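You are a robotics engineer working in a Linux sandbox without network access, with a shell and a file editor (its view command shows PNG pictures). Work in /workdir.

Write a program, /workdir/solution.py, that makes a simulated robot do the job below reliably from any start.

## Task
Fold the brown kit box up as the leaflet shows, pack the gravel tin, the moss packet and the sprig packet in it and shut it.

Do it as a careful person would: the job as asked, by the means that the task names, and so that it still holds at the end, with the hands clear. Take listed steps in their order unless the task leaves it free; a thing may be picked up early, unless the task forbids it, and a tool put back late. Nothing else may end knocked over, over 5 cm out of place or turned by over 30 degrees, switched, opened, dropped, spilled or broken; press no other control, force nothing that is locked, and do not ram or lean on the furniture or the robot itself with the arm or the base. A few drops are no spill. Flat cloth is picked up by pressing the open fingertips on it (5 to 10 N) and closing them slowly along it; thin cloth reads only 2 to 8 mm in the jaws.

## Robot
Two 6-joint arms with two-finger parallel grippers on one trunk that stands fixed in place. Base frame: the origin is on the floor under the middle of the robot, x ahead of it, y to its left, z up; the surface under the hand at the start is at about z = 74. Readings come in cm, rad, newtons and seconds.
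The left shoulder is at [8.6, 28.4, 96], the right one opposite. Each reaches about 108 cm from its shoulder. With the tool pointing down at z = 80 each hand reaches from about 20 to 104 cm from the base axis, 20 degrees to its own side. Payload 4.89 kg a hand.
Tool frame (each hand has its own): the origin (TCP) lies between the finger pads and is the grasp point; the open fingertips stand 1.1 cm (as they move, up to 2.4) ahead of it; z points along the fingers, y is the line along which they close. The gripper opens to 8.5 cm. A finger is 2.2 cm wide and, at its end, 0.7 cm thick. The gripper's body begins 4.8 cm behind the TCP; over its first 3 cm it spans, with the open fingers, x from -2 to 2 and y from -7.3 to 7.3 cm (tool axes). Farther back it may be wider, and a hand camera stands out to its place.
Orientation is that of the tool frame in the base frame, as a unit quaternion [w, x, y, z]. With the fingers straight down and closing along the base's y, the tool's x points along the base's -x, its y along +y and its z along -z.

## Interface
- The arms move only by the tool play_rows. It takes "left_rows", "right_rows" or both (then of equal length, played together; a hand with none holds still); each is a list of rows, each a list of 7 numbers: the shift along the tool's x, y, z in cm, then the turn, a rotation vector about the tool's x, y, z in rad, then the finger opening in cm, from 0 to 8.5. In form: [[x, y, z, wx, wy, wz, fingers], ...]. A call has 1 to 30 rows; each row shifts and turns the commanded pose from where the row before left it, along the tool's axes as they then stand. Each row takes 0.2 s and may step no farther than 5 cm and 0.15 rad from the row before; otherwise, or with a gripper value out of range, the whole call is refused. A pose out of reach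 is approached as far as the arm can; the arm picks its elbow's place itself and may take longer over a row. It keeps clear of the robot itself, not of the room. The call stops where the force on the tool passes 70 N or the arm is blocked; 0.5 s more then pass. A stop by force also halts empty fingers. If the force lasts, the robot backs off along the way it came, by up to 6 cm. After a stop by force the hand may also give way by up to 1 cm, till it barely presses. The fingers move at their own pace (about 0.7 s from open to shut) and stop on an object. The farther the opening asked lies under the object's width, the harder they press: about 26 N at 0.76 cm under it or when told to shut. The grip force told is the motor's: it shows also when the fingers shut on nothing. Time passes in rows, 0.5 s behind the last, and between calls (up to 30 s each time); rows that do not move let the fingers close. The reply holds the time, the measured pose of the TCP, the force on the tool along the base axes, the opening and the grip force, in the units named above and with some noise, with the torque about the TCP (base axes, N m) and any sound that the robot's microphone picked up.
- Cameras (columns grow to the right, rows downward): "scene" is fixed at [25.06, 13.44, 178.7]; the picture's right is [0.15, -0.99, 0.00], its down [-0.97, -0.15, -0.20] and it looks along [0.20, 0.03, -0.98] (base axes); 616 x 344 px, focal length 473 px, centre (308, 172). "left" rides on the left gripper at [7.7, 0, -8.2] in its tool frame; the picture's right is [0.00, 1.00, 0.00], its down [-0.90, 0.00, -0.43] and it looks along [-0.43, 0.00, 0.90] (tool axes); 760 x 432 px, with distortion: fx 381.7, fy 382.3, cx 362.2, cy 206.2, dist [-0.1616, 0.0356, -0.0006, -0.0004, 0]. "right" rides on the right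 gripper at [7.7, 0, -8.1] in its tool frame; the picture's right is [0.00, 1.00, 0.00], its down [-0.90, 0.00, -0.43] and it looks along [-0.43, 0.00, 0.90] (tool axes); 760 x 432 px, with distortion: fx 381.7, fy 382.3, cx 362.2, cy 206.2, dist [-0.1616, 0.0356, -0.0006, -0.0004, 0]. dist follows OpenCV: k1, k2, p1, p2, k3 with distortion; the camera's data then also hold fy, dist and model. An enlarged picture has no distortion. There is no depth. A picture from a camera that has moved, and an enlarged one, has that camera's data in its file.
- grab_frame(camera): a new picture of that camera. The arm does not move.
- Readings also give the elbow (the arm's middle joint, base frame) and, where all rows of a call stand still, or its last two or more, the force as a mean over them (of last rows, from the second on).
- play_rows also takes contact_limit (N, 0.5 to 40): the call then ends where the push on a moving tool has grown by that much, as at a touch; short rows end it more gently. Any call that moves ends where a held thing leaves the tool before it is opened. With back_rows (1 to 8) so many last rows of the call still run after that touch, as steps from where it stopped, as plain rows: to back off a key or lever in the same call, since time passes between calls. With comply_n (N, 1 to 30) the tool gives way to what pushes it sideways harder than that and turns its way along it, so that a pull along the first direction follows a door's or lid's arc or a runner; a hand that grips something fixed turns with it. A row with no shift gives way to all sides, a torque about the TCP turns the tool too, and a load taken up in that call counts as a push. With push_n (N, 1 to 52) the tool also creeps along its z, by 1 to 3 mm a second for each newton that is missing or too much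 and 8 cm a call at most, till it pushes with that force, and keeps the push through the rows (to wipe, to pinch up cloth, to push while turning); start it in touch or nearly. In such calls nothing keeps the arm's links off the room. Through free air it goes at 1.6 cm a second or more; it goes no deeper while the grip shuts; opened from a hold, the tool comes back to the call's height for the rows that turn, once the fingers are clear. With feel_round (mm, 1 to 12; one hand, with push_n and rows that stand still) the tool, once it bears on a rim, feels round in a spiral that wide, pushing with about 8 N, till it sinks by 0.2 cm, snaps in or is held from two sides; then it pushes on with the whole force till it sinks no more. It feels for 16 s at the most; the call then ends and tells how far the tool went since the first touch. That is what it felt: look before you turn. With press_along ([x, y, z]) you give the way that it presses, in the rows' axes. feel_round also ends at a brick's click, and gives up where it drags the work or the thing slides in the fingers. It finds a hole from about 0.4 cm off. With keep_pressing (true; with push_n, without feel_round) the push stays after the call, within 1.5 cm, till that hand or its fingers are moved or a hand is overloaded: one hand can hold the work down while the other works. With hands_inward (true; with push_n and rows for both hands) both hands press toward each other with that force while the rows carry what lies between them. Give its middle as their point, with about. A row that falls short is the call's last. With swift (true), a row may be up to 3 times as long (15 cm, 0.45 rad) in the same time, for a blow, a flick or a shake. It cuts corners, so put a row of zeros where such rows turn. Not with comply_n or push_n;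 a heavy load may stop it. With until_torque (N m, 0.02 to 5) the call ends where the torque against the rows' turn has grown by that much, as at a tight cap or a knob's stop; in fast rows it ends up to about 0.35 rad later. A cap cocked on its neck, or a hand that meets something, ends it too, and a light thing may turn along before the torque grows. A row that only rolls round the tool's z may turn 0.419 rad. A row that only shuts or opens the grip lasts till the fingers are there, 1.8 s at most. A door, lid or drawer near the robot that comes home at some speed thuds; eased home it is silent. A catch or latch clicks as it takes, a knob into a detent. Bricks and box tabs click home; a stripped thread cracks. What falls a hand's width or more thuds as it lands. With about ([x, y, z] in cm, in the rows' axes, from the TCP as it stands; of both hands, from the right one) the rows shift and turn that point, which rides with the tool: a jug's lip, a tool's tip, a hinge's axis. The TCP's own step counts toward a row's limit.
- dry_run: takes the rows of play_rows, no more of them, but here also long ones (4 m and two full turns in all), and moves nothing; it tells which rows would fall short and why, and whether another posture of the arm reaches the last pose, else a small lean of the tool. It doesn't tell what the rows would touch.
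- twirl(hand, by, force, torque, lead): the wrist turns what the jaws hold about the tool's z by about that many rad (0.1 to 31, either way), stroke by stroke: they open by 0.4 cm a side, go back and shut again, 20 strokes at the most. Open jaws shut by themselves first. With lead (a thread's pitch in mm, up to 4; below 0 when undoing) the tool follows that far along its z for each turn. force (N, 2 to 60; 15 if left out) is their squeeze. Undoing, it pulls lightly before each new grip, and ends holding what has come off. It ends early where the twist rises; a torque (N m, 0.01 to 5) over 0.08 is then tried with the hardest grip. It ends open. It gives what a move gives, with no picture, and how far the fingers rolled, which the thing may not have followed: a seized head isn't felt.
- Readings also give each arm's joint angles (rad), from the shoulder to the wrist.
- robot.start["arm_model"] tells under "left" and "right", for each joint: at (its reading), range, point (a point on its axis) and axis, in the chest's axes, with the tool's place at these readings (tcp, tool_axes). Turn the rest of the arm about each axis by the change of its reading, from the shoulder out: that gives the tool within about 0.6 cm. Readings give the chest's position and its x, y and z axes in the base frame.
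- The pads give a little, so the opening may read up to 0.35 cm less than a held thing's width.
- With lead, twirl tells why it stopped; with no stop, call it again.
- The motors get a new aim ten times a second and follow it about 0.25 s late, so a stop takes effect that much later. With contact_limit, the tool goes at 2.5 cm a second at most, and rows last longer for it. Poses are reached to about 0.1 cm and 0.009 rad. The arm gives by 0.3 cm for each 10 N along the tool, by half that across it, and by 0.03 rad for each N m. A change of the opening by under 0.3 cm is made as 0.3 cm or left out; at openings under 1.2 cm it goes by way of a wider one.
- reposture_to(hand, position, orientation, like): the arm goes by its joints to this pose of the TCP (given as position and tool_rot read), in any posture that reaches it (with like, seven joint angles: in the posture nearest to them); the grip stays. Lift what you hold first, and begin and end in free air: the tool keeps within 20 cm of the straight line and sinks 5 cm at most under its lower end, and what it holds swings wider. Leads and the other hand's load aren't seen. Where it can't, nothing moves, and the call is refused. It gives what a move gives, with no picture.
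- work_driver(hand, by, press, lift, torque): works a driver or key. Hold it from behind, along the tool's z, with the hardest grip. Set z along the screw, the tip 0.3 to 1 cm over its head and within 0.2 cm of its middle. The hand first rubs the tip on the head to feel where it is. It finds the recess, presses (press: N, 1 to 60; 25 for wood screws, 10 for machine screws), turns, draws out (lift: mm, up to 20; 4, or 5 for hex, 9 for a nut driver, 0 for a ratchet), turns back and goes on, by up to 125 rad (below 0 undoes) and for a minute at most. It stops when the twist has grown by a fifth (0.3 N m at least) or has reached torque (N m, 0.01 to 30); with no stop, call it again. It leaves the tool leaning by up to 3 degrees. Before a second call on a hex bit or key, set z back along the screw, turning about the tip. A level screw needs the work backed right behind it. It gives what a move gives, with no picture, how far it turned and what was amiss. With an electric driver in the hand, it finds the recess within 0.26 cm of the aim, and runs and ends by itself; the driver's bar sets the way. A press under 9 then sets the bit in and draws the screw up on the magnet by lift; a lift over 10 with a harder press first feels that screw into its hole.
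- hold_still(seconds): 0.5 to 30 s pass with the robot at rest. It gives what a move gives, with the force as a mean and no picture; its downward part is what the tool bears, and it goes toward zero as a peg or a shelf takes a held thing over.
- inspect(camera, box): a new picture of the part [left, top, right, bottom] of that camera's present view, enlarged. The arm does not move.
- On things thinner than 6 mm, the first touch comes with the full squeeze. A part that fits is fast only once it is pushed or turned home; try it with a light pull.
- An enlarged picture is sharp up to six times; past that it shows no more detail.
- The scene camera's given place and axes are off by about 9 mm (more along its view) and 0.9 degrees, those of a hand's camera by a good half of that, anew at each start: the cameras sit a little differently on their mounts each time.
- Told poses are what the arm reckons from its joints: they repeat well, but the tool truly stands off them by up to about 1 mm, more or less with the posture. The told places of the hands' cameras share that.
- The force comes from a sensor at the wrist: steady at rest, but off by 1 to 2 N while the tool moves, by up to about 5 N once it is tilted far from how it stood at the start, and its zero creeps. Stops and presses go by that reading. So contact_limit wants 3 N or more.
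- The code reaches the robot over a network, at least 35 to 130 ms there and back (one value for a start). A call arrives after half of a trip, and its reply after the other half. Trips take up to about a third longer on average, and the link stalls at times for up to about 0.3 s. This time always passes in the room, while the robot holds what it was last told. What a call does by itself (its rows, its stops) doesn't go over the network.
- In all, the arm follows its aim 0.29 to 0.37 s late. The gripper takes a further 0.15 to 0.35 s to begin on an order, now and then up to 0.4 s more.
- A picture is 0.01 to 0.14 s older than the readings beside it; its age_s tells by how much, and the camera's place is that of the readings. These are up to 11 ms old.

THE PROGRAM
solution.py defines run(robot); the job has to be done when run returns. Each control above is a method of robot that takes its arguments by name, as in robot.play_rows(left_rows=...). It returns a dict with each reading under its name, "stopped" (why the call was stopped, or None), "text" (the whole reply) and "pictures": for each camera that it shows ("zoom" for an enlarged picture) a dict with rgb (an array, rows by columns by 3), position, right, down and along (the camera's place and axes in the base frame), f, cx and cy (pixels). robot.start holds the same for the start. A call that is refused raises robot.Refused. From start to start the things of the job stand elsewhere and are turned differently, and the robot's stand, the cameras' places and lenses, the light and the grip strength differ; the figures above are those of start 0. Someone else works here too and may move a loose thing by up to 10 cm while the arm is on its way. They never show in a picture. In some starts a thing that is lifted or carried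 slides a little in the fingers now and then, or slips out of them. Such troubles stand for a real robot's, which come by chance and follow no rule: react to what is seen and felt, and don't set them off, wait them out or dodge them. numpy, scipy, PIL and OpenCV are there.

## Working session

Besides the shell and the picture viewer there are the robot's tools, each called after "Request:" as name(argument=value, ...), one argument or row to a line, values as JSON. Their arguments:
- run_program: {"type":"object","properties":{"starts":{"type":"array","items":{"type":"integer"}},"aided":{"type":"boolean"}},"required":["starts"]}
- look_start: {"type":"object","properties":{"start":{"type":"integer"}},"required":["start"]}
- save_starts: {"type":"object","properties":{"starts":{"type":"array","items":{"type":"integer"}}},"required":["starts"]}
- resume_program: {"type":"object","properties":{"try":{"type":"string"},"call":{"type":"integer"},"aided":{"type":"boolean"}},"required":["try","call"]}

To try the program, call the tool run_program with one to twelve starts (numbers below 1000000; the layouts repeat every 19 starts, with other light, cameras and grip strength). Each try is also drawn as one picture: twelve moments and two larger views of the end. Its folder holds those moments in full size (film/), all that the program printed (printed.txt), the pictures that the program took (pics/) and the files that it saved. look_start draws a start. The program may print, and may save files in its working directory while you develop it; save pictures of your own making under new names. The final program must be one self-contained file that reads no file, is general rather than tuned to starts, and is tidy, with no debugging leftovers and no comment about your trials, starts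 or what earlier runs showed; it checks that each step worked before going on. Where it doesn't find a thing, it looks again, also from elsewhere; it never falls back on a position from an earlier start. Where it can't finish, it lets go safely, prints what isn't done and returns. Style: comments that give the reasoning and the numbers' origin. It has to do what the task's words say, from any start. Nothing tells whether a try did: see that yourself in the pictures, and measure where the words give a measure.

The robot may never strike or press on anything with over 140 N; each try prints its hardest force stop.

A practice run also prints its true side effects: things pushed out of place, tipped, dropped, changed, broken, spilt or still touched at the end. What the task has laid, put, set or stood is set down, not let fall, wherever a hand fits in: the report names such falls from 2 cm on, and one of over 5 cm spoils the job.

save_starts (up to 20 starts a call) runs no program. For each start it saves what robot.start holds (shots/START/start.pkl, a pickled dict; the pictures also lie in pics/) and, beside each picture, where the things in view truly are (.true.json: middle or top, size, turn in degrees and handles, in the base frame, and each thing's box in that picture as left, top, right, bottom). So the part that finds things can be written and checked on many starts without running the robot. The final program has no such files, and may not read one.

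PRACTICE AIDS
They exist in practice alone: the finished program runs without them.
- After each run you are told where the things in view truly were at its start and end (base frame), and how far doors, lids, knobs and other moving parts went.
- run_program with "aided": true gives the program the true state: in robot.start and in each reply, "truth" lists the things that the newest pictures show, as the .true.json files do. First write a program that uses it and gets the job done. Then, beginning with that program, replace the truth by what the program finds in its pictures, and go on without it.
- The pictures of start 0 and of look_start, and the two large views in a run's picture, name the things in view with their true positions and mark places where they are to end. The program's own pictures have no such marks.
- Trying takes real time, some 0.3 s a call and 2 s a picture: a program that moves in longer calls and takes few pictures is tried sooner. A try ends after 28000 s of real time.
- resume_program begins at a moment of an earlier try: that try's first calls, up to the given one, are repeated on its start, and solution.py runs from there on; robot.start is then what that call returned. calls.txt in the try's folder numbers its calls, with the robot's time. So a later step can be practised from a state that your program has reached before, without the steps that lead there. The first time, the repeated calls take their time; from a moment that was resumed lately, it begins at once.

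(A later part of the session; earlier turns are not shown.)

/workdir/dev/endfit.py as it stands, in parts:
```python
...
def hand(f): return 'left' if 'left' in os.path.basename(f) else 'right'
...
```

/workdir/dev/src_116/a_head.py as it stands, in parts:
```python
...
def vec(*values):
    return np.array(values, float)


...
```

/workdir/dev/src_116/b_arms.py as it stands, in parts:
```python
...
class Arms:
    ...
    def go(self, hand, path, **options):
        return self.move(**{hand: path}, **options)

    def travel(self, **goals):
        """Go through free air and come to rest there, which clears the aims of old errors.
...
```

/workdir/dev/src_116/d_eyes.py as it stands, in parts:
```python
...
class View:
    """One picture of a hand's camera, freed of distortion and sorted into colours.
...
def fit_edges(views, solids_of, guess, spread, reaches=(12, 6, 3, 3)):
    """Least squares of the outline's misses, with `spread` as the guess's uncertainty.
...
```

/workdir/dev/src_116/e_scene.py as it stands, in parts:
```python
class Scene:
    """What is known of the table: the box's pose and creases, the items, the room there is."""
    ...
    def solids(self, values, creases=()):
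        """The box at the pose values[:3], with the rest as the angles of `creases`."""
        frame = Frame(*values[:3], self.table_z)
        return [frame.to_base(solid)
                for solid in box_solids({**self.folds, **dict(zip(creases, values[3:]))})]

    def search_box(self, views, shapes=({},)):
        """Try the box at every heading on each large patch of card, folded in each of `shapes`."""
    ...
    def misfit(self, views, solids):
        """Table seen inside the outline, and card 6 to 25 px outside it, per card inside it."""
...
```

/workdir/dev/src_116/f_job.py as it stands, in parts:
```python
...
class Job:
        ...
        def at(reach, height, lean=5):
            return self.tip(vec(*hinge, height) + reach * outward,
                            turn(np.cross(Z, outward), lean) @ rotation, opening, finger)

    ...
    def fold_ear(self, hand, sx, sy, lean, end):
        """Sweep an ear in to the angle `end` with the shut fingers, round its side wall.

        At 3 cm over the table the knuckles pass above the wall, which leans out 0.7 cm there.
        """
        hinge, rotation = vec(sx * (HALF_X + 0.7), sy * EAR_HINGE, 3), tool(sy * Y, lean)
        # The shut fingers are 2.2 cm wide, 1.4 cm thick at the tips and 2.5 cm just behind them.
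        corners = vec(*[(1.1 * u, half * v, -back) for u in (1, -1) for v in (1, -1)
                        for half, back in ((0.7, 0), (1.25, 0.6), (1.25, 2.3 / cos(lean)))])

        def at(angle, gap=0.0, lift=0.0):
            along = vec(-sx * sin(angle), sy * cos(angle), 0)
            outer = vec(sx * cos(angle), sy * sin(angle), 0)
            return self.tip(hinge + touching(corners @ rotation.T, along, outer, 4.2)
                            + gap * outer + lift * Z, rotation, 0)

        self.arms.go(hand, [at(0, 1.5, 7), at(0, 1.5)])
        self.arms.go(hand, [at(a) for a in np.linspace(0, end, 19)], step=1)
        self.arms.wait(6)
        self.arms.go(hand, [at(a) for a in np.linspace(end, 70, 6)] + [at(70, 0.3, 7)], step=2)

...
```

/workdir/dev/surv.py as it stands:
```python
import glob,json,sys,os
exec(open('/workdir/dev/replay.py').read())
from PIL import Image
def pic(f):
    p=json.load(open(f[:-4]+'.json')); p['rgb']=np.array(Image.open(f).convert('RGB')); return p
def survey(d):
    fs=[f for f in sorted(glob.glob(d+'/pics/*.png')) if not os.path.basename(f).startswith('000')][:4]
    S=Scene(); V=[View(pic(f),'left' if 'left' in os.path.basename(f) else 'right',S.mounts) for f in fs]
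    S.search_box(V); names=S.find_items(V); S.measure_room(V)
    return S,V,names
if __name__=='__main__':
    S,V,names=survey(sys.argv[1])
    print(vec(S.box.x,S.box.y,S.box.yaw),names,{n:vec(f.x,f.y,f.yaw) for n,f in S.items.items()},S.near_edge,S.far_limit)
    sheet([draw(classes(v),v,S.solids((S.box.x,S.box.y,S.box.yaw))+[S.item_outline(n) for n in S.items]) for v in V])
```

View /workdir/pics/m108.png

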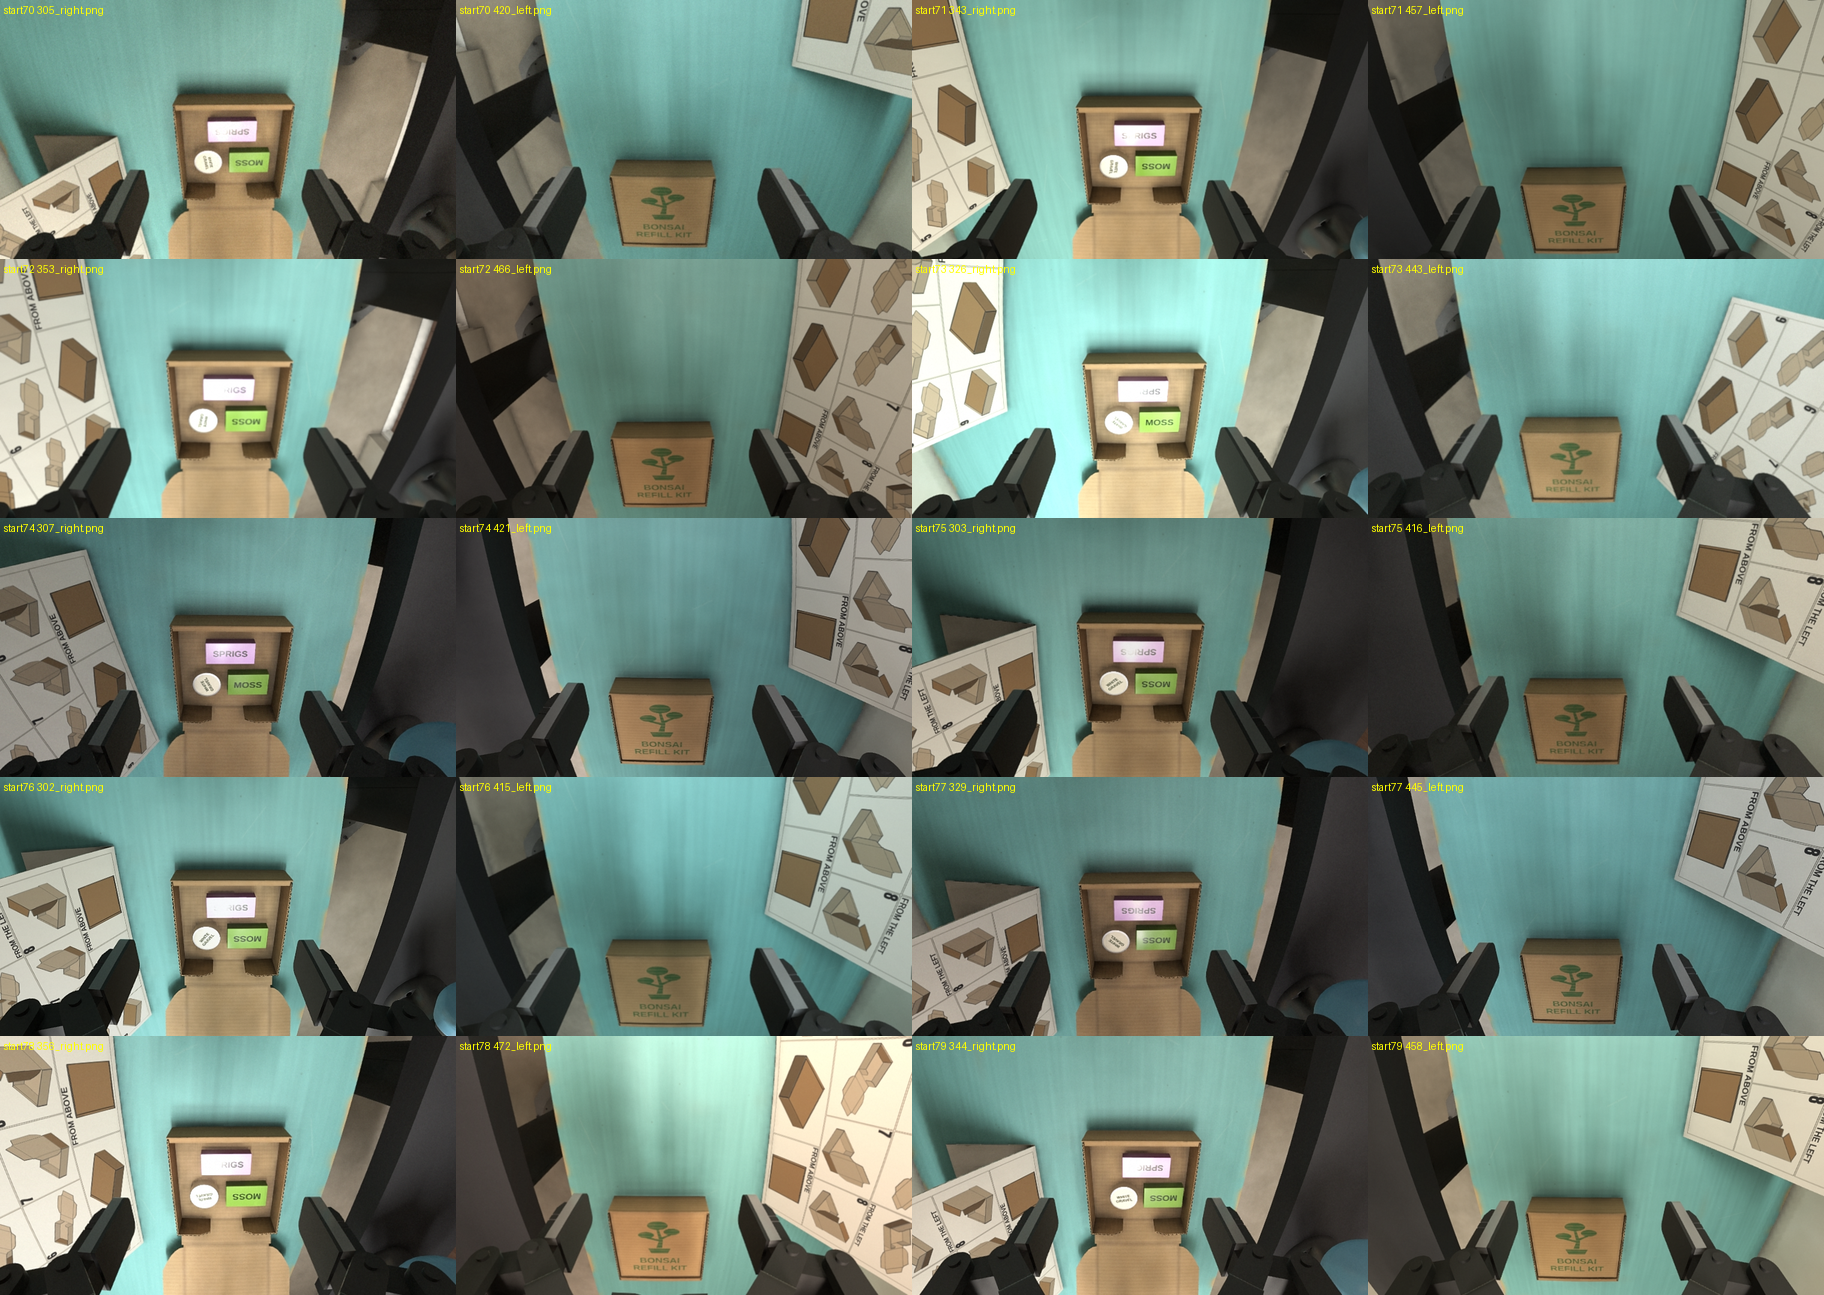

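```bash
cd /workdir && ls runs/116_start78/pics | sed -n 18,40p | tr '\n' ' '; echo; ls runs/116_start79/pics | sed -n 1,40p | tr '\n' ' '; echo; cat dev/mont.py; sed -n 60,95p runs/116_start78/calls.txt | tr '\n' ';'
```

```text
014_right.png 036_left.json 036_left.png 037_right.json 037_right.png 040_left.json 040_left.png 041_right.json 041_right.png 059_left.json 059_left.png 060_right.json 060_right.png 064_left.json 064_left.png 065_right.json 065_right.png 068_left.json 068_left.png 069_right.json 069_right.png 073_left.json 073_left.png 
000_left.json 000_left.png 000_right.json 000_right.png 000_scene.json 000_scene.png 003_left.json 003_left.png 004_right.json 004_right.png 008_left.json 008_left.png 009_right.json 009_right.png 013_left.json 013_left.png 014_right.json 014_right.png 033_left.json 033_left.png 034_right.json 034_right.png 046_left.json 046_left.png 047_right.json 047_right.png 050_left.json 050_left.png 051_right.json 051_right.png 055_left.json 055_left.png 056_right.json 056_right.png 073_left.json 073_left.png 074_right.json 074_right.png 078_left.json 078_left.png 
import sys,glob,os
from PIL import Image,ImageDraw
# usage: mont.py rundir|- cols scale names...
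d=sys.argv[1]
if d=='-': d=sorted(glob.glob('/workdir/runs/*/'),key=os.path.getmtime)[-1]
elif not os.path.isdir(d): d=glob.glob(f'/workdir/runs/{int(d):03d}_*')[0]
cols=int(sys.argv[2]); sc=float(sys.argv[3]); fs=[]
for n in sys.argv[4:]: fs+=sorted(glob.glob(os.path.join(d,n+'.png')))
ims=[Image.open(f).convert('RGB') for f in fs]
w=int(max(i.size[0] for i in ims)*sc); h=int(max(i.size[1] for i in ims)*sc)
W=Image.new('RGB',(w*cols,h*((len(ims)+cols-1)//cols)))
for k,(i,f) in enumerate(zip(ims,fs)):
    s=min(w/i.size[0],h/i.size[1])
    i=i.resize((int(i.size[0]*s),int(i.size[1]*s)),Image.LANCZOS); ImageDraw.Draw(i).text((4,4),os.path.basename(f)[:-4],fill=(255,255,0)); W.paste(i,((k%cols)*w,(k//cols)*h))
W.save('/workdir/pics/m.png'); print(d,W.size)
60 102.3 s play_rows;61 103.4 s hold_still;62 103.5 s grab_frame;63 103.7 s grab_frame;64 109.7 s play_rows;65 110.8 s hold_still;66 110.9 s grab_frame;67 111.0 s grab_frame;68 118.0 s play_rows;69 119.0 s hold_still;70 119.1 s grab_frame;71 120.4 s play_rows;72 121.5 s hold_still;73 125.2 s play_rows;74 127.3 s play_rows;75 129.1 s play_rows;76 131.1 s play_rows;77 132.2 s hold_still;78 132.2 s grab_frame;79 134.7 s play_rows;80 137.0 s play_rows;81 139.2 s play_rows;82 144.7 s play_rows;83 146.8 s play_rows;84 151.1 s play_rows;85 157.7 s hold_still;86 161.1 s play_rows;87 162.8 s play_rows;88 163.8 s hold_still;89 163.9 s grab_frame;90 166.4 s play_rows;91 168.6 s play_rows;92 171.0 s play_rows;93 171.9 s play_rows;94 177.4 s play_rows;95 179.5 s play_rows;
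```

```bash
cd /workdir && ls runs/116_start78/pics/*.png | xargs -n1 basename | sed -n 20,36p | tr '\n' ' '; python3 dev/mont.py runs/116_start78 3 0.8 'pics/09[0-9]*' 'pics/1[0-6][0-9]*'
```

```text
073_left.png 074_right.png 077_left.png 078_right.png 082_left.png 083_right.png 087_right.png 097_right.png 111_right.png 126_right.png 135_right.png 148_left.png 149_right.png 152_left.png 153_right.png 157_right.png 166_right.png runs/116_start78 (1824, 1380)
```

View /workdir/pics/m.png

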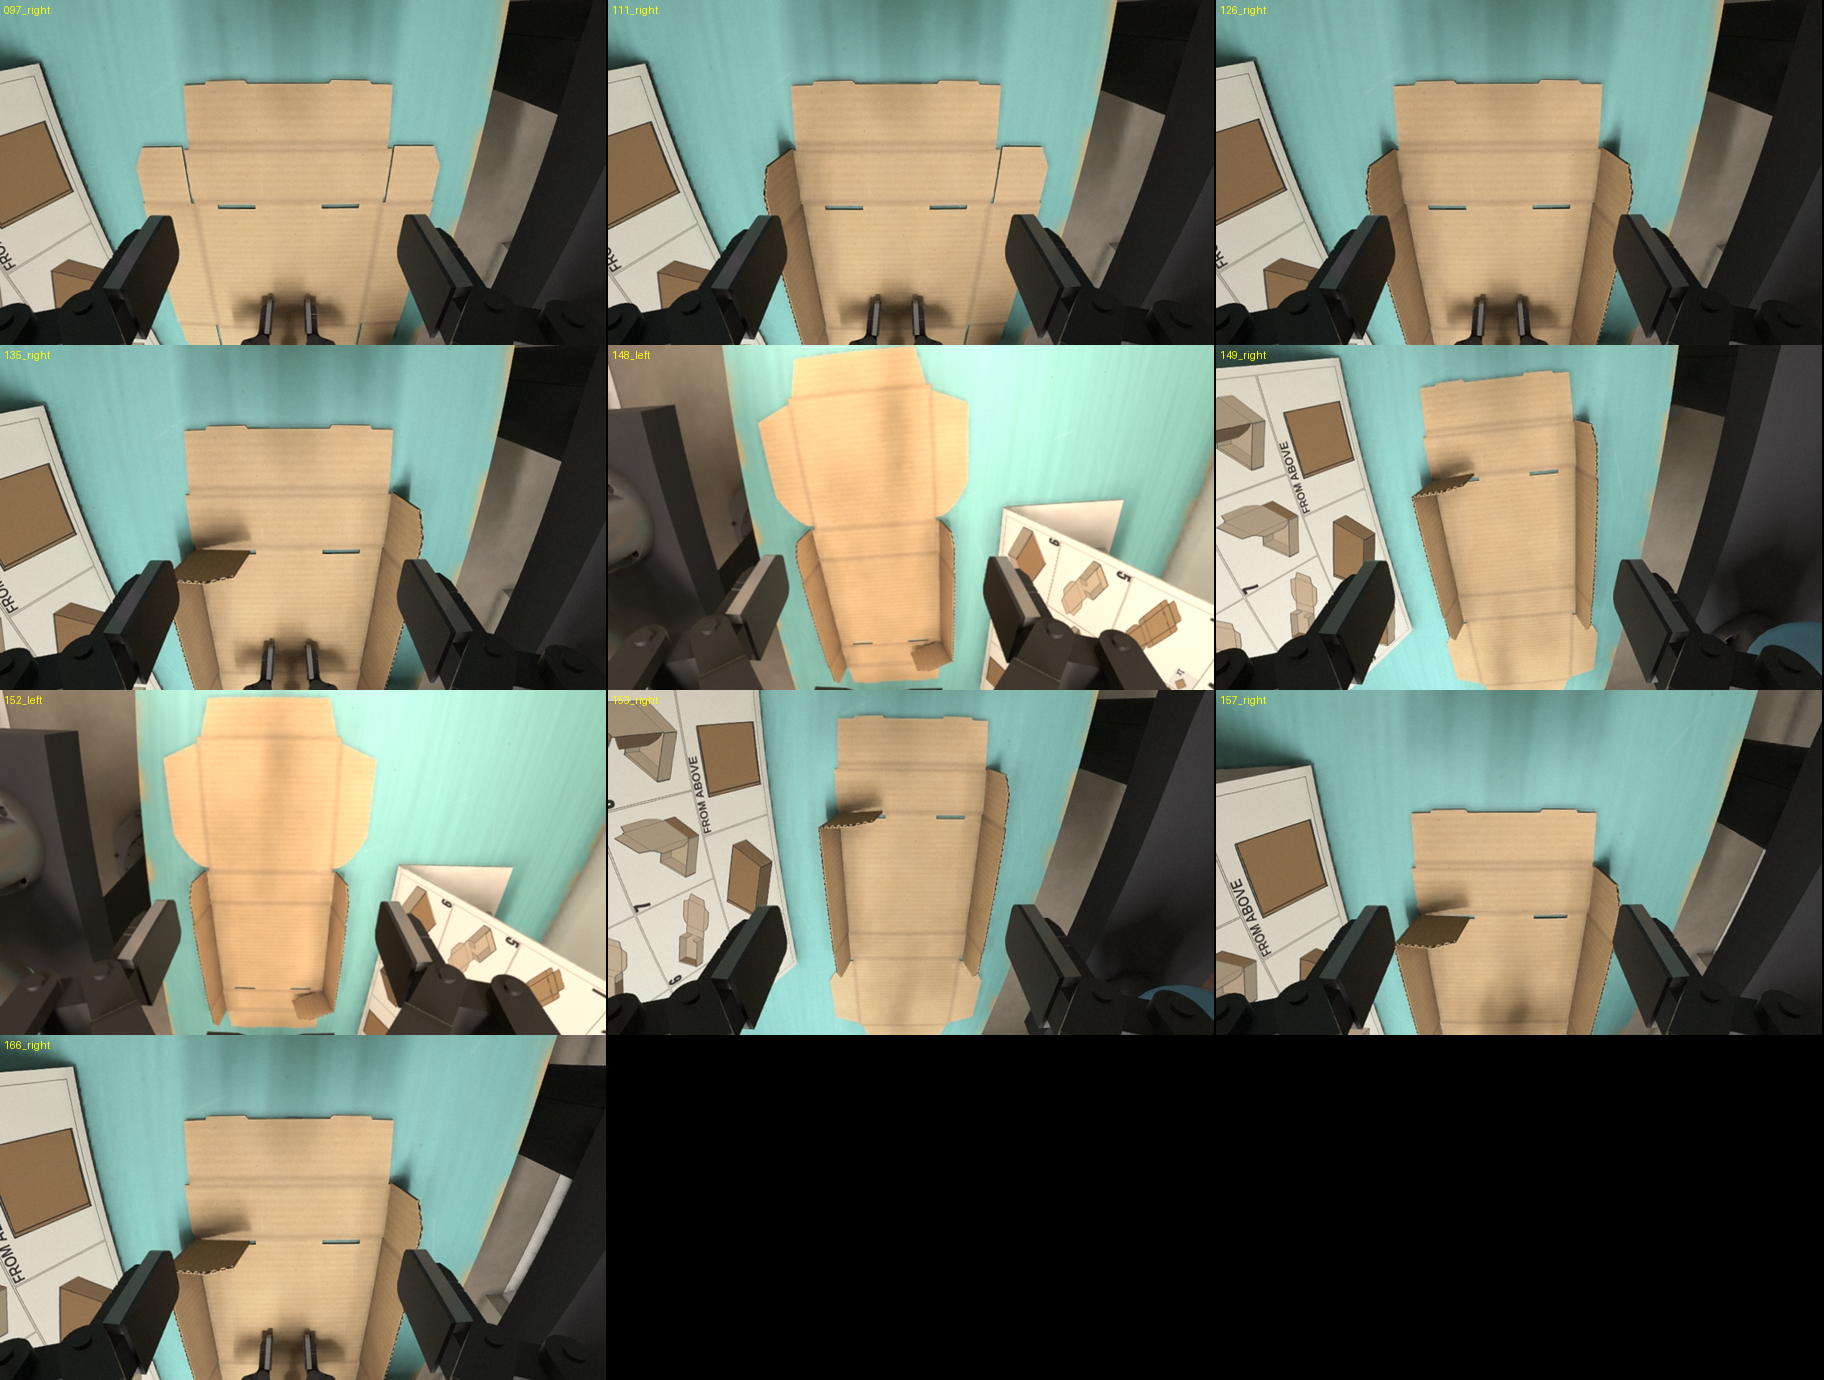

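```bash
cd /workdir && cat > solution.py <<'EOF'
def run(robot):
    print(robot.start["text"])
    for c in ("scene","left","right"): robot.grab_frame(camera=c)
EOF
```

```text
(no output)
```

Request:
resume_program(
  try="116_start78",
  call=110,
)

```text
start 78: the program ran to its end; ended at 221 s after 3 calls; force stops 1, the hardest at 70 N; side effects: refill is still touched; refill left front ear is still touched; picture: runs/117_start78/film.png
truly, at the start (base frame, cm): brown kit box middle [38.6, -2.1, 74.1], turned -2.0 degrees; gravel tin middle [53.0, -34.9, 75.0], turned 10.0 degrees; brown kit box inside top [38.6, -1.9, 74.3], turned -2.0 degrees; moss packet middle [32.3, -33.3, 75.0], turned -73.0 degrees; sprig packet middle [59.2, -15.0, 75.0], turned -122.0 degrees; brown kit box right side middle [50.4, -2.6, 74.1], turned to 0.0 degrees (shut 90.0, open 0.0); brown kit box right back ear middle [50.9, 9.7, 74.1], turned to 0.0 degrees (shut 90.0, open 0.0); leaflet middle [72.2, 20.8, 87.3], turned -86.0 degrees; brown kit box right front ear middle [50.0, -14.8, 74.1], turned to -0.0 degrees (shut 90.0, open 0.0); brown kit box back wall middle [39.1, 10.2, 74.1], turned to -0.0 degrees (shut 90.0, open 0.0); brown kit box inner wall middle [38.0, -20.4, 74.1], turned to -0.0 degrees (shut 90.0, open 0.0); brown kit box right lid wing middle [50.3, 21.9, 74.1], turned to 0.0 degrees (shut 90.0, open 0.0); brown kit box front wall middle [38.2, -14.4, 74.1], turned to -0.0 degrees (shut 90.0, open 0.0); brown kit box wall top middle [38.1, -17.4, 74.1], turned to -0.0 degrees (shut 90.0, open 0.0); brown kit box lid middle [39.5, 22.0, 74.1], turned to 0.0 degrees (shut 90.0, open 0.0); brown kit box left side middle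 [26.8, -1.7, 74.1], turned to 0.0 degrees (shut 90.0, open 0.0)
truly, at the end (base frame, cm): brown kit box middle [43.8, 22.8, 74.2], turned 2.0 degrees; gravel tin middle [53.0, -34.9, 75.0], turned 10.0 degrees; brown kit box inside top [43.8, 22.9, 74.3], turned 2.0 degrees; moss packet middle [32.3, -33.3, 75.0], turned -73.0 degrees; sprig packet middle [59.2, -15.0, 75.0], turned -122.0 degrees; brown kit box left front ear middle [36.4, 10.3, 76.5], turned to 2.3 degrees (shut 90.0, open 0.0); brown kit box back wall middle [43.3, 35.1, 74.1], turned to 0.1 degrees (shut 90.0, open 0.0); brown kit box left side middle [35.8, 22.5, 76.5], turned to 116.9 degrees (shut 90.0, open 0.0); brown kit box front wall middle [44.2, 10.5, 74.2], turned to -0.1 degrees (shut 90.0, open 0.0); brown kit box wall top middle [44.3, 7.5, 74.1], turned to 0.2 degrees (shut 90.0, open 0.0); brown kit box left back ear middle [35.4, 34.7, 76.5], turned to -0.4 degrees (shut 90.0, open 0.0); brown kit box right side middle [53.6, 23.1, 76.7], turned to 75.0 degrees (shut 90.0, open 0.0); brown kit box inner wall middle [44.4, 4.5, 74.2], turned to 0.1 degrees (shut 90.0, open 0.0); brown kit box right back ear middle [53.2, 35.4, 76.7], turned to -0.1 degrees (shut 90.0, open 0.0); brown kit box right front ear middle [51.2, 13.3, 77.5], turned to 81.2 degrees (shut 90.0, open 0.0); brown kit box lid middle [42.9, 46.9, 74.2], turned to -0.0 degrees (shut 90.0, open 0.0)
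truly, parts that move: brown kit box right side turns from 90 (shut) to 0 (open) degrees: 0 at the start, 0 to 132.5 on the way, 75 at the end; brown kit box right back ear turns from 90 (shut) to 0 (open) degrees: 0 at the start, -0.1 to 0.1 on the way, -0.1 at the end; brown kit box right front ear turns from 90 (shut) to 0 (open) degrees: -0 at the start, -0 to 139 on the way, 81.2 at the end; brown kit box back wall turns from 90 (shut) to 0 (open) degrees: -0 at the start, -0.1 to 0.3 on the way, 0.1 at the end; brown kit box inner wall turns from 90 (shut) to 0 (open) degrees: -0 at the start, -0 to 0.1 on the way, 0.1 at the end; brown kit box right lid wing turns from 90 (shut) to 0 (open) degrees: 0 at the start, 0 to 0.4 on the way, 0.3 at the end; brown kit box front wall turns from 90 (shut) to 0 (open) degrees: -0 at the start, -0.2 to -0 on the way, -0.1 at the end; brown kit box wall top turns from 90 (shut) to 0 (open) degrees: -0 at the start, -0 to 0.9 on the way, 0.2 at the end
time_s: 220.8
left_position: [43.39, 27.85, 76.8]
left_tool_rot: [0.188, 0.681, 0.683, -0.185]
left_wrist_force: [0.3, -3.3, 8.2]
left_moment: [0.18, 0.15, 0.05]
left_grip_width: 3.52
left_finger_force: 0.3
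left_joint angles: [-0.318, 0.3, 0.0, 2.52, 2.642, 1.065, -1.934]
left_elbow: [18.2, 45.31, 136.61]
right_position: [36.0, 9.86, 80.1]
right_tool_rot: [0.007, -0.705, 0.709, -0.003]
right_wrist_force: [-2.4, 0.9, 1.0]
right_moment: [-0.01, 0.03, 0.02]
right_grip_width: 0.0
right_finger_force: 19.0
right_joint angles: [0.824, 0.525, 0.0, 1.864, 2.402, 1.578, -0.742]
right_elbow: [19.99, -25.89, 132.81]
right joints allow a turn about the tool's z of: [3.665, -2.269]
chest position: [0.01, 0.0, 95.99]
chest axes: [[1.0, 0.0, 0.0], [0.0, 1.0, 0.0001], [0.0, -0.0001, 1.0]]
stops so far: 1, the hardest at 70 N
stopped in row 11 (left hand): the force on the tool passed its limit at 70 N (the readings are from after the stop); the commanded pose is now the measured one
```

Request:
resume_program(
  try="116_start78",
  call=109,
)

```text
start 78: the program ran to its end; ended at 218 s after 3 calls; force stops 0; side effects: refill is still touched; refill left front ear is still touched; picture: runs/118_start78/film.png
truly, at the start (base frame, cm): brown kit box middle [38.6, -2.1, 74.1], turned -2.0 degrees; gravel tin middle [53.0, -34.9, 75.0], turned 10.0 degrees; brown kit box inside top [38.6, -1.9, 74.3], turned -2.0 degrees; moss packet middle [32.3, -33.3, 75.0], turned -73.0 degrees; sprig packet middle [59.2, -15.0, 75.0], turned -122.0 degrees; brown kit box right side middle [50.4, -2.6, 74.1], turned to 0.0 degrees (shut 90.0, open 0.0); brown kit box right back ear middle [50.9, 9.7, 74.1], turned to 0.0 degrees (shut 90.0, open 0.0); leaflet middle [72.2, 20.8, 87.3], turned -86.0 degrees; brown kit box right front ear middle [50.0, -14.8, 74.1], turned to -0.0 degrees (shut 90.0, open 0.0); brown kit box back wall middle [39.1, 10.2, 74.1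], turned to -0.0 degrees (shut 90.0, open 0.0); brown kit box inner wall middle [38.0, -20.4, 74.1], turned to -0.0 degrees (shut 90.0, open 0.0); brown kit box right lid wing middle [50.3, 21.9, 74.1], turned to 0.0 degrees (shut 90.0, open 0.0); brown kit box front wall middle [38.2, -14.4, 74.1], turned to -0.0 degrees (shut 90.0, open 0.0); brown kit box wall top middle [38.1, -17.4, 74.1], turned to -0.0 degrees (shut 90.0, open 0.0); brown kit box lid middle [39.5, 22.0, 74.1], turned to 0.0 degrees (shut 90.0, open 0.0); brown kit box left side middle [26.8, -1.7, 74.1], turned to 0.0 degrees (shut 90.0, open 0.0)
truly, at the end (base frame, cm): brown kit box middle [43.3, 22.8, 74.1], turned 0.0 degrees; gravel tin middle [53.0, -34.9, 75.0], turned 10.0 degrees; brown kit box inside top [43.3, 22.9, 74.3], turned 0.0 degrees; moss packet middle [32.3, -33.3, 75.0], turned -73.0 degrees; sprig packet middle [59.2, -15.0, 75.0], turned -122.0 degrees; brown kit box left front ear middle [32.3, 10.5, 76.1], turned to -3.0 degrees (shut 90.0, open 0.0); brown kit box back wall middle [43.3, 35.1, 74.2], turned to 0.3 degrees (shut 90.0, open 0.0); brown kit box right side middle [53.1, 22.8, 76.7], turned to 75.0 degrees (shut 90.0, open 0.0); brown kit box left side middle [32.4, 22.8, 76.2], turned to 49.3 degrees (shut 90.0, open 0.0); brown kit box right back ear middle [53.1, 35.0, 76.7], turned to -0.1 degrees (shut 90.0, open 0.0); brown kit box left back ear middle [32.4, 35.0, 76.1], turned to 0.0 degrees (shut 90.0, open 0.0); brown kit box front wall middle [43.3, 10.4, 74.2], turned to 0.0 degrees (shut 90.0, open 0.0); brown kit box wall top middle [43.3, 7.4, 74.2], turned to 0.0 degrees (shut 90.0, open 0.0); brown kit box inner wall middle [43.3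, 4.5, 74.2], turned to -0.0 degrees (shut 90.0, open 0.0); brown kit box right front ear middle [50.3, 13.0, 77.5], turned to 81.3 degrees (shut 90.0, open 0.0); brown kit box lid middle [43.3, 46.9, 74.2], turned to -0.4 degrees (shut 90.0, open 0.0)
truly, parts that move: brown kit box right side turns from 90 (shut) to 0 (open) degrees: 0 at the start, 0 to 132.5 on the way, 75 at the end; brown kit box right back ear turns from 90 (shut) to 0 (open) degrees: 0 at the start, -0.1 to 0.1 on the way, -0.1 at the end; brown kit box right front ear turns from 90 (shut) to 0 (open) degrees: -0 at the start, -0 to 139 on the way, 81.3 at the end; brown kit box back wall turns from 90 (shut) to 0 (open) degrees: -0 at the start, -0.1 to 0.3 on the way, 0.3 at the end; brown kit box inner wall turns from 90 (shut) to 0 (open) degrees: -0 at the start, -0 to 0.1 on the way, -0 at the end; brown kit box right lid wing turns from 90 (shut) to 0 (open) degrees: 0 at the start, 0 to 0.4 on the way, 0.3 at the end; brown kit box front wall turns from 90 (shut) to 0 (open) degrees: -0 at the start, -0 to -0 on the way, 0 at the end; brown kit box wall top turns from 90 (shut) to 0 (open) degrees: -0 at the start, -0 to 0.9 on the way, 0 at the end
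time_s: 218.1
left_position: [43.27, 27.78, 76.67]
left_tool_rot: [0.188, 0.682, 0.682, -0.185]
left_wrist_force: [-0.5, -4.1, 44.5]
left_still pressing with: 45
left_moment: [0.24, 0.22, 0.17]
left_grip_width: 3.9
left_finger_force: 9.0
left_joint angles: [-0.318, 0.307, 0.0, 2.522, 2.649, 1.065, -1.934]
left_elbow: [18.4, 45.31, 136.51]
right_position: [30.14, 9.18, 79.83]
right_tool_rot: [0.001, 0.707, -0.707, -0.004]
right_wrist_force: [-12.0, -3.0, 13.9]
right_moment: [0.04, 0.26, 0.08]
right_grip_width: 0.0
right_finger_force: 18.9
right_joint angles: [0.887, 0.476, 0.0, 1.957, 2.431, 1.562, -0.684]
right_elbow: [17.79, -26.39, 133.81]
right joints allow a turn about the tool's z of: [3.665, -2.269]
chest position: [-0.11, -0.07, 95.99]
chest axes: [[1.0, 0.0, 0.0011], [0.0, 1.0, 0.0006], [-0.0011, -0.0006, 1.0]]
```

```bash
cd /workdir && python3 - <<'EOF'
p='src/f_job.py'; s=open(p).read()
s=s.replace('''        self.arms.go(hand, [at(0, 1.5, 7), at(0, 1.5)])
''','''        self.arms.travel(**{hand: at(0, 1.5, 7)})  # fingers still shutting would land on the ear
        self.arms.go(hand, at(0, 1.5))
''')
open(p,'w').write(s)
EOF
./mk.py final; python3 dev/mont.py runs/116_start79 4 0.6 'pics/00[3-9]*' 'pics/0[1-7][0-9]*'; sed -n 1,45p runs/116_start79/calls.txt | tr '\n' ';'
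```

```text
runs/116_start79 (1824, 1295)
1 2.3 s play_rows;2 3.4 s hold_still;3 3.5 s grab_frame;4 3.6 s grab_frame;5 5.2 s play_rows;6 6.3 s hold_still;7 6.4 s grab_frame;8 6.5 s grab_frame;9 10.9 s play_rows;10 12.0 s hold_still;11 12.1 s grab_frame;12 12.3 s grab_frame;13 15.7 s play_rows;14 16.8 s hold_still;15 20.5 s play_rows;16 23.4 s play_rows;17 26.5 s play_rows;18 27.6 s hold_still;19 31.3 s play_rows;20 34.4 s play_rows;21 38.6 s play_rows;22 39.8 s play_rows;23 40.7 s play_rows;24 44.0 s play_rows;25 45.0 s hold_still;26 45.1 s grab_frame;27 45.2 s grab_frame;28 47.0 s hold_still;29 48.1 s play_rows;30 49.4 s play_rows;31 50.3 s play_rows;32 51.4 s play_rows;33 52.5 s play_rows;34 53.3 s play_rows;35 54.2 s play_rows;36 55.3 s hold_still;37 55.4 s grab_frame;38 55.5 s grab_frame;39 56.9 s play_rows;40 57.9 s hold_still;41 58.0 s grab_frame;42 58.2 s grab_frame;43 59.8 s play_rows;44 60.9 s hold_still;45 61.0 s grab_frame;
```

View /workdir/pics/m.png

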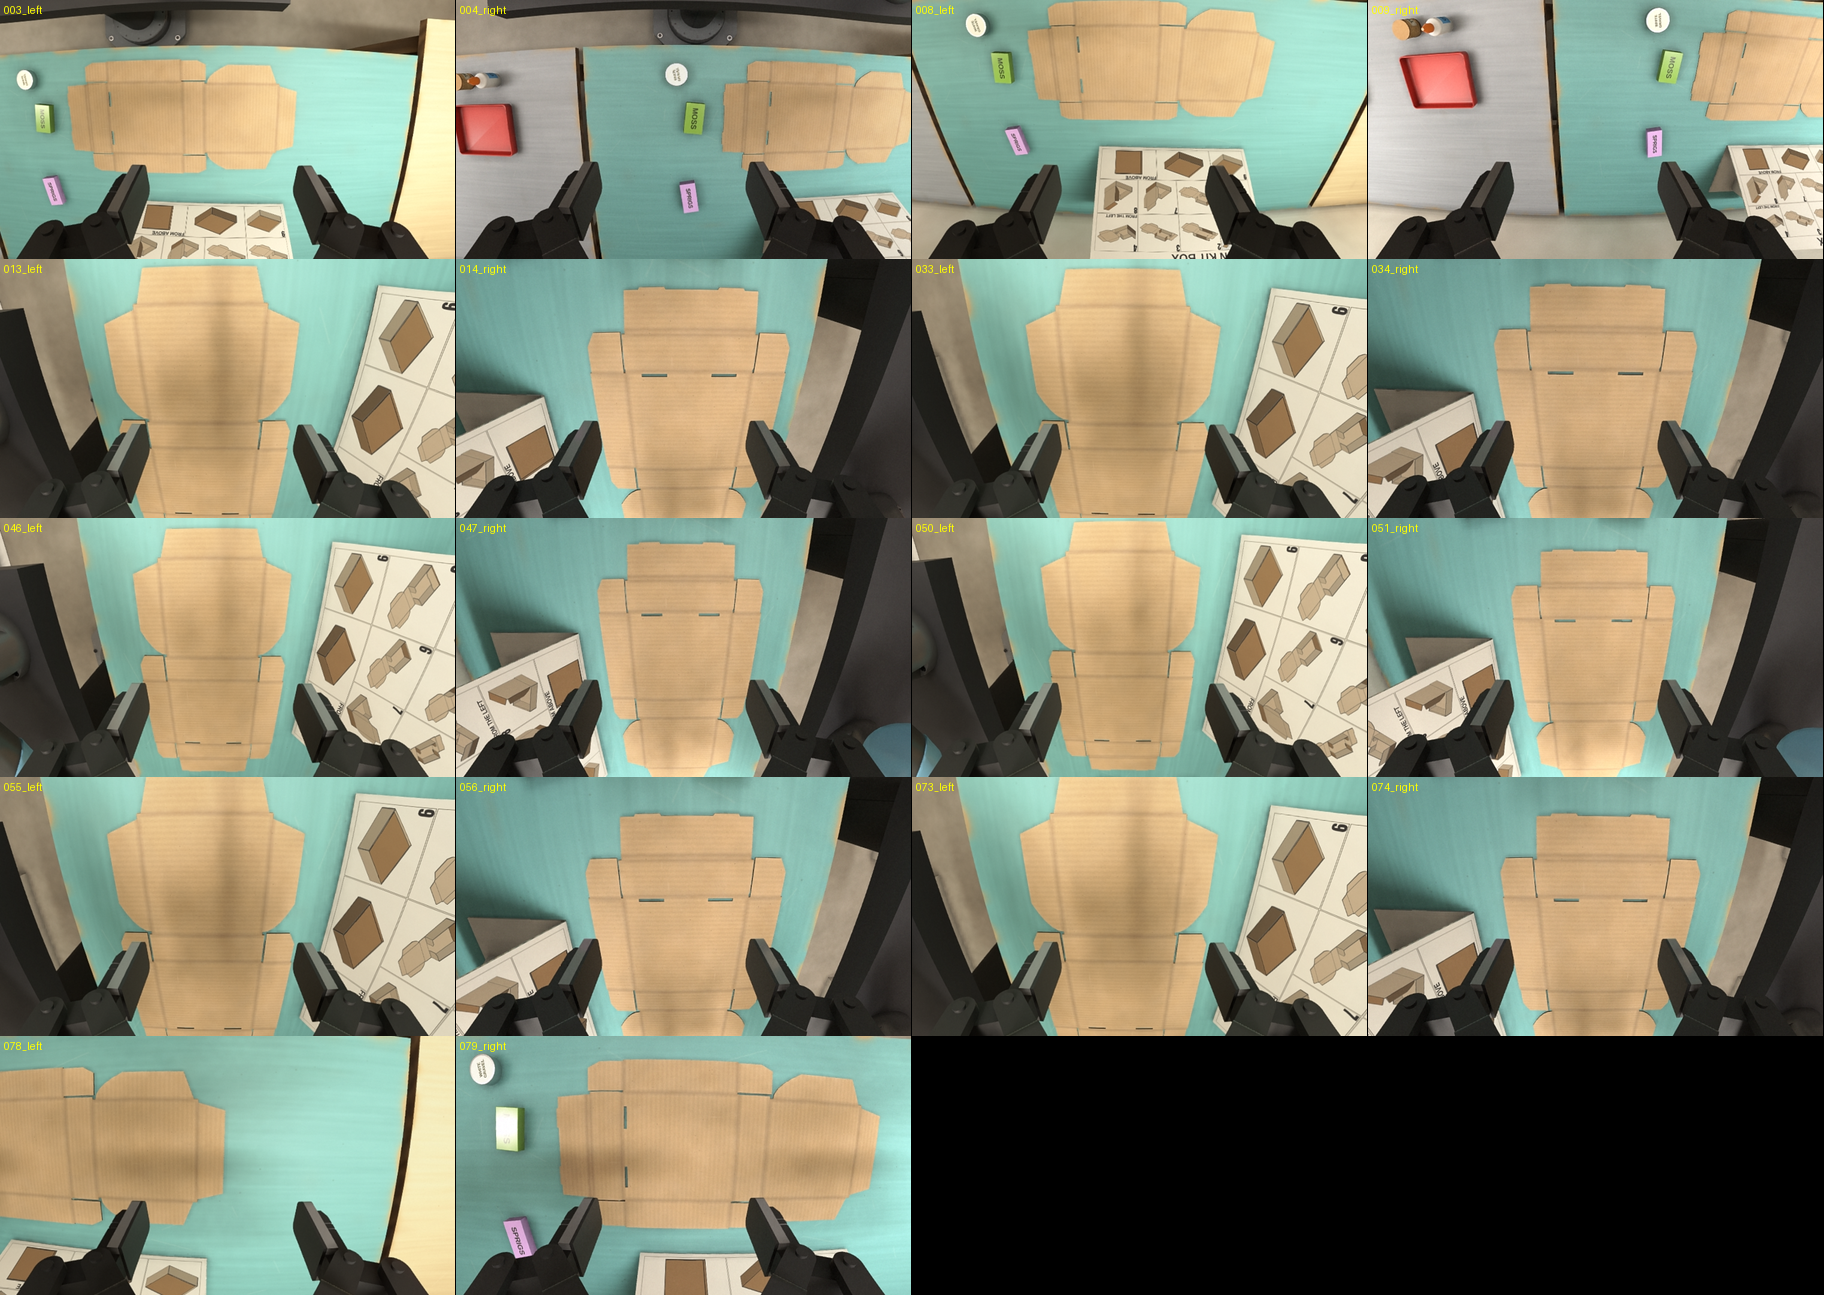

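```bash
cd /workdir && cat > dev/precal.py <<'EOF'
import sys
exec(open('/workdir/dev/endfit.py').read().split("if __name__")[0])
def pre(d):
    fs=[f for f in sorted(glob.glob(d+'/pics/*.png')) if not os.path.basename(f).startswith('000')]
    k=0
    while hand(fs[k])=='left' and hand(fs[k+1])=='right': k+=2
    out=[]
    for i in range(4,k-10,2):
        S=Scene(); V=[View(pic(f),hand(f),S.mounts) for f in fs[i:i+2]]
        S.search_box(V)
        g=vec(S.box.x,S.box.y,S.box.yaw)
        v,e,m=fit_edges(V,S.solids,g,vec(3,3,5))
        out.append(f"{os.path.basename(fs[i])[:3]}: mis {S.misfit(V,S.solids(v)):.3f} n{[int((np.abs(x)<2).sum()) for x in m]} e{e[:2].max():.2f}/{e[2]:.2f}")
    print(d[-11:],' | '.join(out))
pre(sys.argv[1])
EOF
ls -d runs/116_* runs/115_* runs/109_start5[1-57-9] runs/108_* | xargs -P 2 -I{} sh -c 'timeout 300 python3 dev/precal.py {} 2>&1 | tail -1' | cut -c1-230
```

```text
SyntaxError: unterminated string literal (detected at line 2)
SyntaxError: unterminated string literal (detected at line 2)
SyntaxError: unterminated string literal (detected at line 2)
SyntaxError: unterminated string literal (detected at line 2)
SyntaxError: unterminated string literal (detected at line 2)
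SyntaxError: unterminated string literal (detected at line 2)
SyntaxError: unterminated string literal (detected at line 2)
SyntaxError: unterminated string literal (detected at line 2)
SyntaxError: unterminated string literal (detected at line 2)
SyntaxError: unterminated string literal (detected at line 2)
SyntaxError: unterminated string literal (detected at line 2)
SyntaxError: unterminated string literal (detected at line 2)
SyntaxError: unterminated string literal (detected at line 2)
SyntaxError: unterminated string literal (detected at line 2)
SyntaxError: unterminated string literal (detected at line 2)
SyntaxError: unterminated string literal (detected at line 2)
SyntaxError: unterminated string literal (detected at line 2)
SyntaxError: unterminated string literal (detected at line 2)
SyntaxError: unterminated string literal (detected at line 2)
SyntaxError: unterminated string literal (detected at line 2)
SyntaxError: unterminated string literal (detected at line 2)
SyntaxError: unterminated string literal (detected at line 2)
SyntaxError: unterminated string literal (detected at line 2)
SyntaxError: unterminated string literal (detected at line 2)
SyntaxError: unterminated string literal (detected at line 2)
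SyntaxError: unterminated string literal (detected at line 2)
SyntaxError: unterminated string literal (detected at line 2)
SyntaxError: unterminated string literal (detected at line 2)
SyntaxError: unterminated string literal (detected at line 2)
SyntaxError: unterminated string literal (detected at line 2)
SyntaxError: unterminated string literal (detected at line 2)
SyntaxError: unterminated string literal (detected at line 2)
SyntaxError: unterminated string literal (detected at line 2)
```

```bash
cd /workdir && sed -i 's/.split("if __name__")\[0\])$/.rsplit("if __name__",1)[0])/' dev/precal.py && ls -d runs/116_* runs/115_* runs/109_start5[1-57-9] runs/108_* | xargs -P 2 -I{} sh -c 'timeout 300 python3 dev/precal.py {} 2>&1 | tail -1' | cut -c1-230
```

```text
108_start41 013: mis 0.024 n[40, 90] e0.02/0.04 | 032: mis 0.024 n[36, 95] e0.01/0.03
108_start42 013: mis 0.013 n[79, 170] e0.01/0.03 | 034: mis 0.007 n[81, 161] e0.01/0.03
108_start43 013: mis 0.007 n[138, 61] e0.01/0.04 | 032: mis 0.007 n[103, 66] e0.02/0.03
108_start44 013: mis 0.010 n[49, 112] e0.01/0.04 | 033: mis 0.013 n[58, 103] e0.01/0.03 | 054: mis 0.013 n[59, 109] e0.01/0.03
108_start45 013: mis 0.024 n[43, 99] e0.02/0.07 | 034: mis 0.024 n[44, 91] e0.02/0.05
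108_start46 013: mis 0.014 n[190, 33] e0.01/0.04 | 034: mis 0.016 n[90, 98] e0.01/0.04 | 053: mis 0.017 n[93, 97] e0.01/0.04
108_start47 013: mis 0.024 n[79, 83] e0.02/0.05 | 033: mis 0.034 n[73, 81] e0.01/0.04
108_start48 013: mis 0.015 n[153, 74] e0.02/0.03 | 034: mis 0.012 n[60, 114] e0.01/0.04 | 053: mis 0.012 n[50, 116] e0.01/0.04
108_start49 013: mis 0.012 n[53, 130] e0.01/0.04 | 033: mis 0.012 n[58, 122] e0.01/0.04
108_start50 013: mis 0.010 n[67, 168] e0.01/0.03 | 034: mis 0.011 n[65, 171] e0.01/0.03 | 053: mis 0.010 n[63, 166] e0.01/0.03
109_start51 013: mis 0.009 n[171, 80] e0.02/0.04 | 031: mis 0.010 n[139, 93] e0.02/0.05
109_start52 013: mis 0.016 n[76, 60] e0.02/0.05 | 017: mis 0.018 n[75, 59] e0.01/0.04 | 039: mis 0.022 n[73, 63] e0.02/0.04 | 058: mis 0.019 n[82, 55] e0.02/0.05
109_start53 013: mis 0.004 n[79, 78] e0.02/0.03 | 036: mis 0.006 n[84, 88] e0.02/0.03 | 040: mis 0.006 n[81, 93] e0.02/0.03 | 059: mis 0.006 n[82, 90] e0.02/0.03
109_start55 013: mis 0.019 n[32, 178] e0.01/0.04 | 034: mis 0.018 n[36, 177] e0.01/0.04
109_start54 013: mis 0.015 n[95, 175] e0.01/0.04 | 034: mis 0.015 n[64, 169] e0.01/0.04 | 055: mis 0.016 n[62, 168] e0.01/0.03
109_start57 013: mis 0.010 n[179, 80] e0.01/0.03 | 033: mis 0.011 n[134, 165] e0.01/0.03 | 037: mis 0.010 n[133, 164] e0.01/0.03
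109_start58 013: mis 0.011 n[36, 111] e0.01/0.03 | 033: mis 0.011 n[37, 109] e0.01/0.03
115_start56 013: mis 0.016 n[29, 95] e0.01/0.04 | 032: mis 0.017 n[44, 102] e0.01/0.04
109_start59 013: mis 0.005 n[142, 69] e0.02/0.04 | 036: mis 0.006 n[127, 84] e0.02/0.04 | 040: mis 0.004 n[138, 89] e0.02/0.03 | 059: mis 0.004 n[138, 97] e0.02/0.03
115_start61 013: mis 0.031 n[99, 70] e0.01/0.03 | 031: mis 0.018 n[33, 136] e0.02/0.04 | 036: mis 0.032 n[97, 69] e0.01/0.03
115_start62 013: mis 0.006 n[85, 132] e0.02/0.03 | 032: mis 0.006 n[90, 122] e0.02/0.03
115_start64 013: mis 0.008 n[58, 188] e0.01/0.03 | 034: mis 0.008 n[62, 180] e0.01/0.03
115_start68 013: mis 0.017 n[83, 172] e0.01/0.03 | 033: mis 0.017 n[92, 165] e0.01/0.03
116_start70 013: mis 0.004 n[53, 108] e0.02/0.04 | 033: mis 0.005 n[68, 134] e0.01/0.03
116_start71 013: mis 0.011 n[46, 80] e0.01/0.04 | 032: mis 0.020 n[45, 44] e0.02/0.04 | 036: mis 0.013 n[44, 66] e0.01/0.04 | 059: mis 0.016 n[44, 66] e0.02/0.04 | 078: mis 0.013 n[44, 67] e0.02/0.04
116_start72 013: mis 0.009 n[61, 88] e0.01/0.04 | 036: mis 0.007 n[90, 82] e0.03/0.03 | 040: mis 0.005 n[136, 50] e0.02/0.03 | 059: mis 0.007 n[148, 51] e0.02/0.03
116_start74 013: mis 0.005 n[105, 102] e0.02/0.04 | 033: mis 0.006 n[90, 108] e0.01/0.03
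116_start73 013: mis 0.014 n[47, 142] e0.01/0.04 | 034: mis 0.014 n[48, 151] e0.01/0.04 | 055: mis 0.014 n[47, 145] e0.01/0.04
116_start76 013: mis 0.006 n[83, 106] e0.01/0.03 | 033: mis 0.010 n[85, 123] e0.01/0.03
116_start75 013: mis 0.010 n[129, 24] e0.02/0.05 | 033: mis 0.010 n[59, 59] e0.02/0.04
116_start77 013: mis 0.019 n[13, 179] e0.01/0.05 | 034: mis 0.023 n[18, 178] e0.01/0.04
116_start78 013: mis 0.022 n[35, 98] e0.02/0.05 | 036: mis 0.022 n[30, 98] e0.01/0.04 | 040: mis 0.022 n[38, 106] e0.01/0.04 | 059: mis 0.022 n[37, 116] e0.01/0.03
116_start79 013: mis 0.066 n[74, 55] e0.01/0.03 | 033: mis 0.070 n[66, 56] e0.01/0.04 | 046: mis 0.067 n[60, 91] e0.02/0.06 | 050: mis 0.059 n[59, 81] e0.02/0.05 | 055: mis 0.053 n[77, 61] e0.02/0.04 | 073: mis 0.053 n[78, 62] e0.
```

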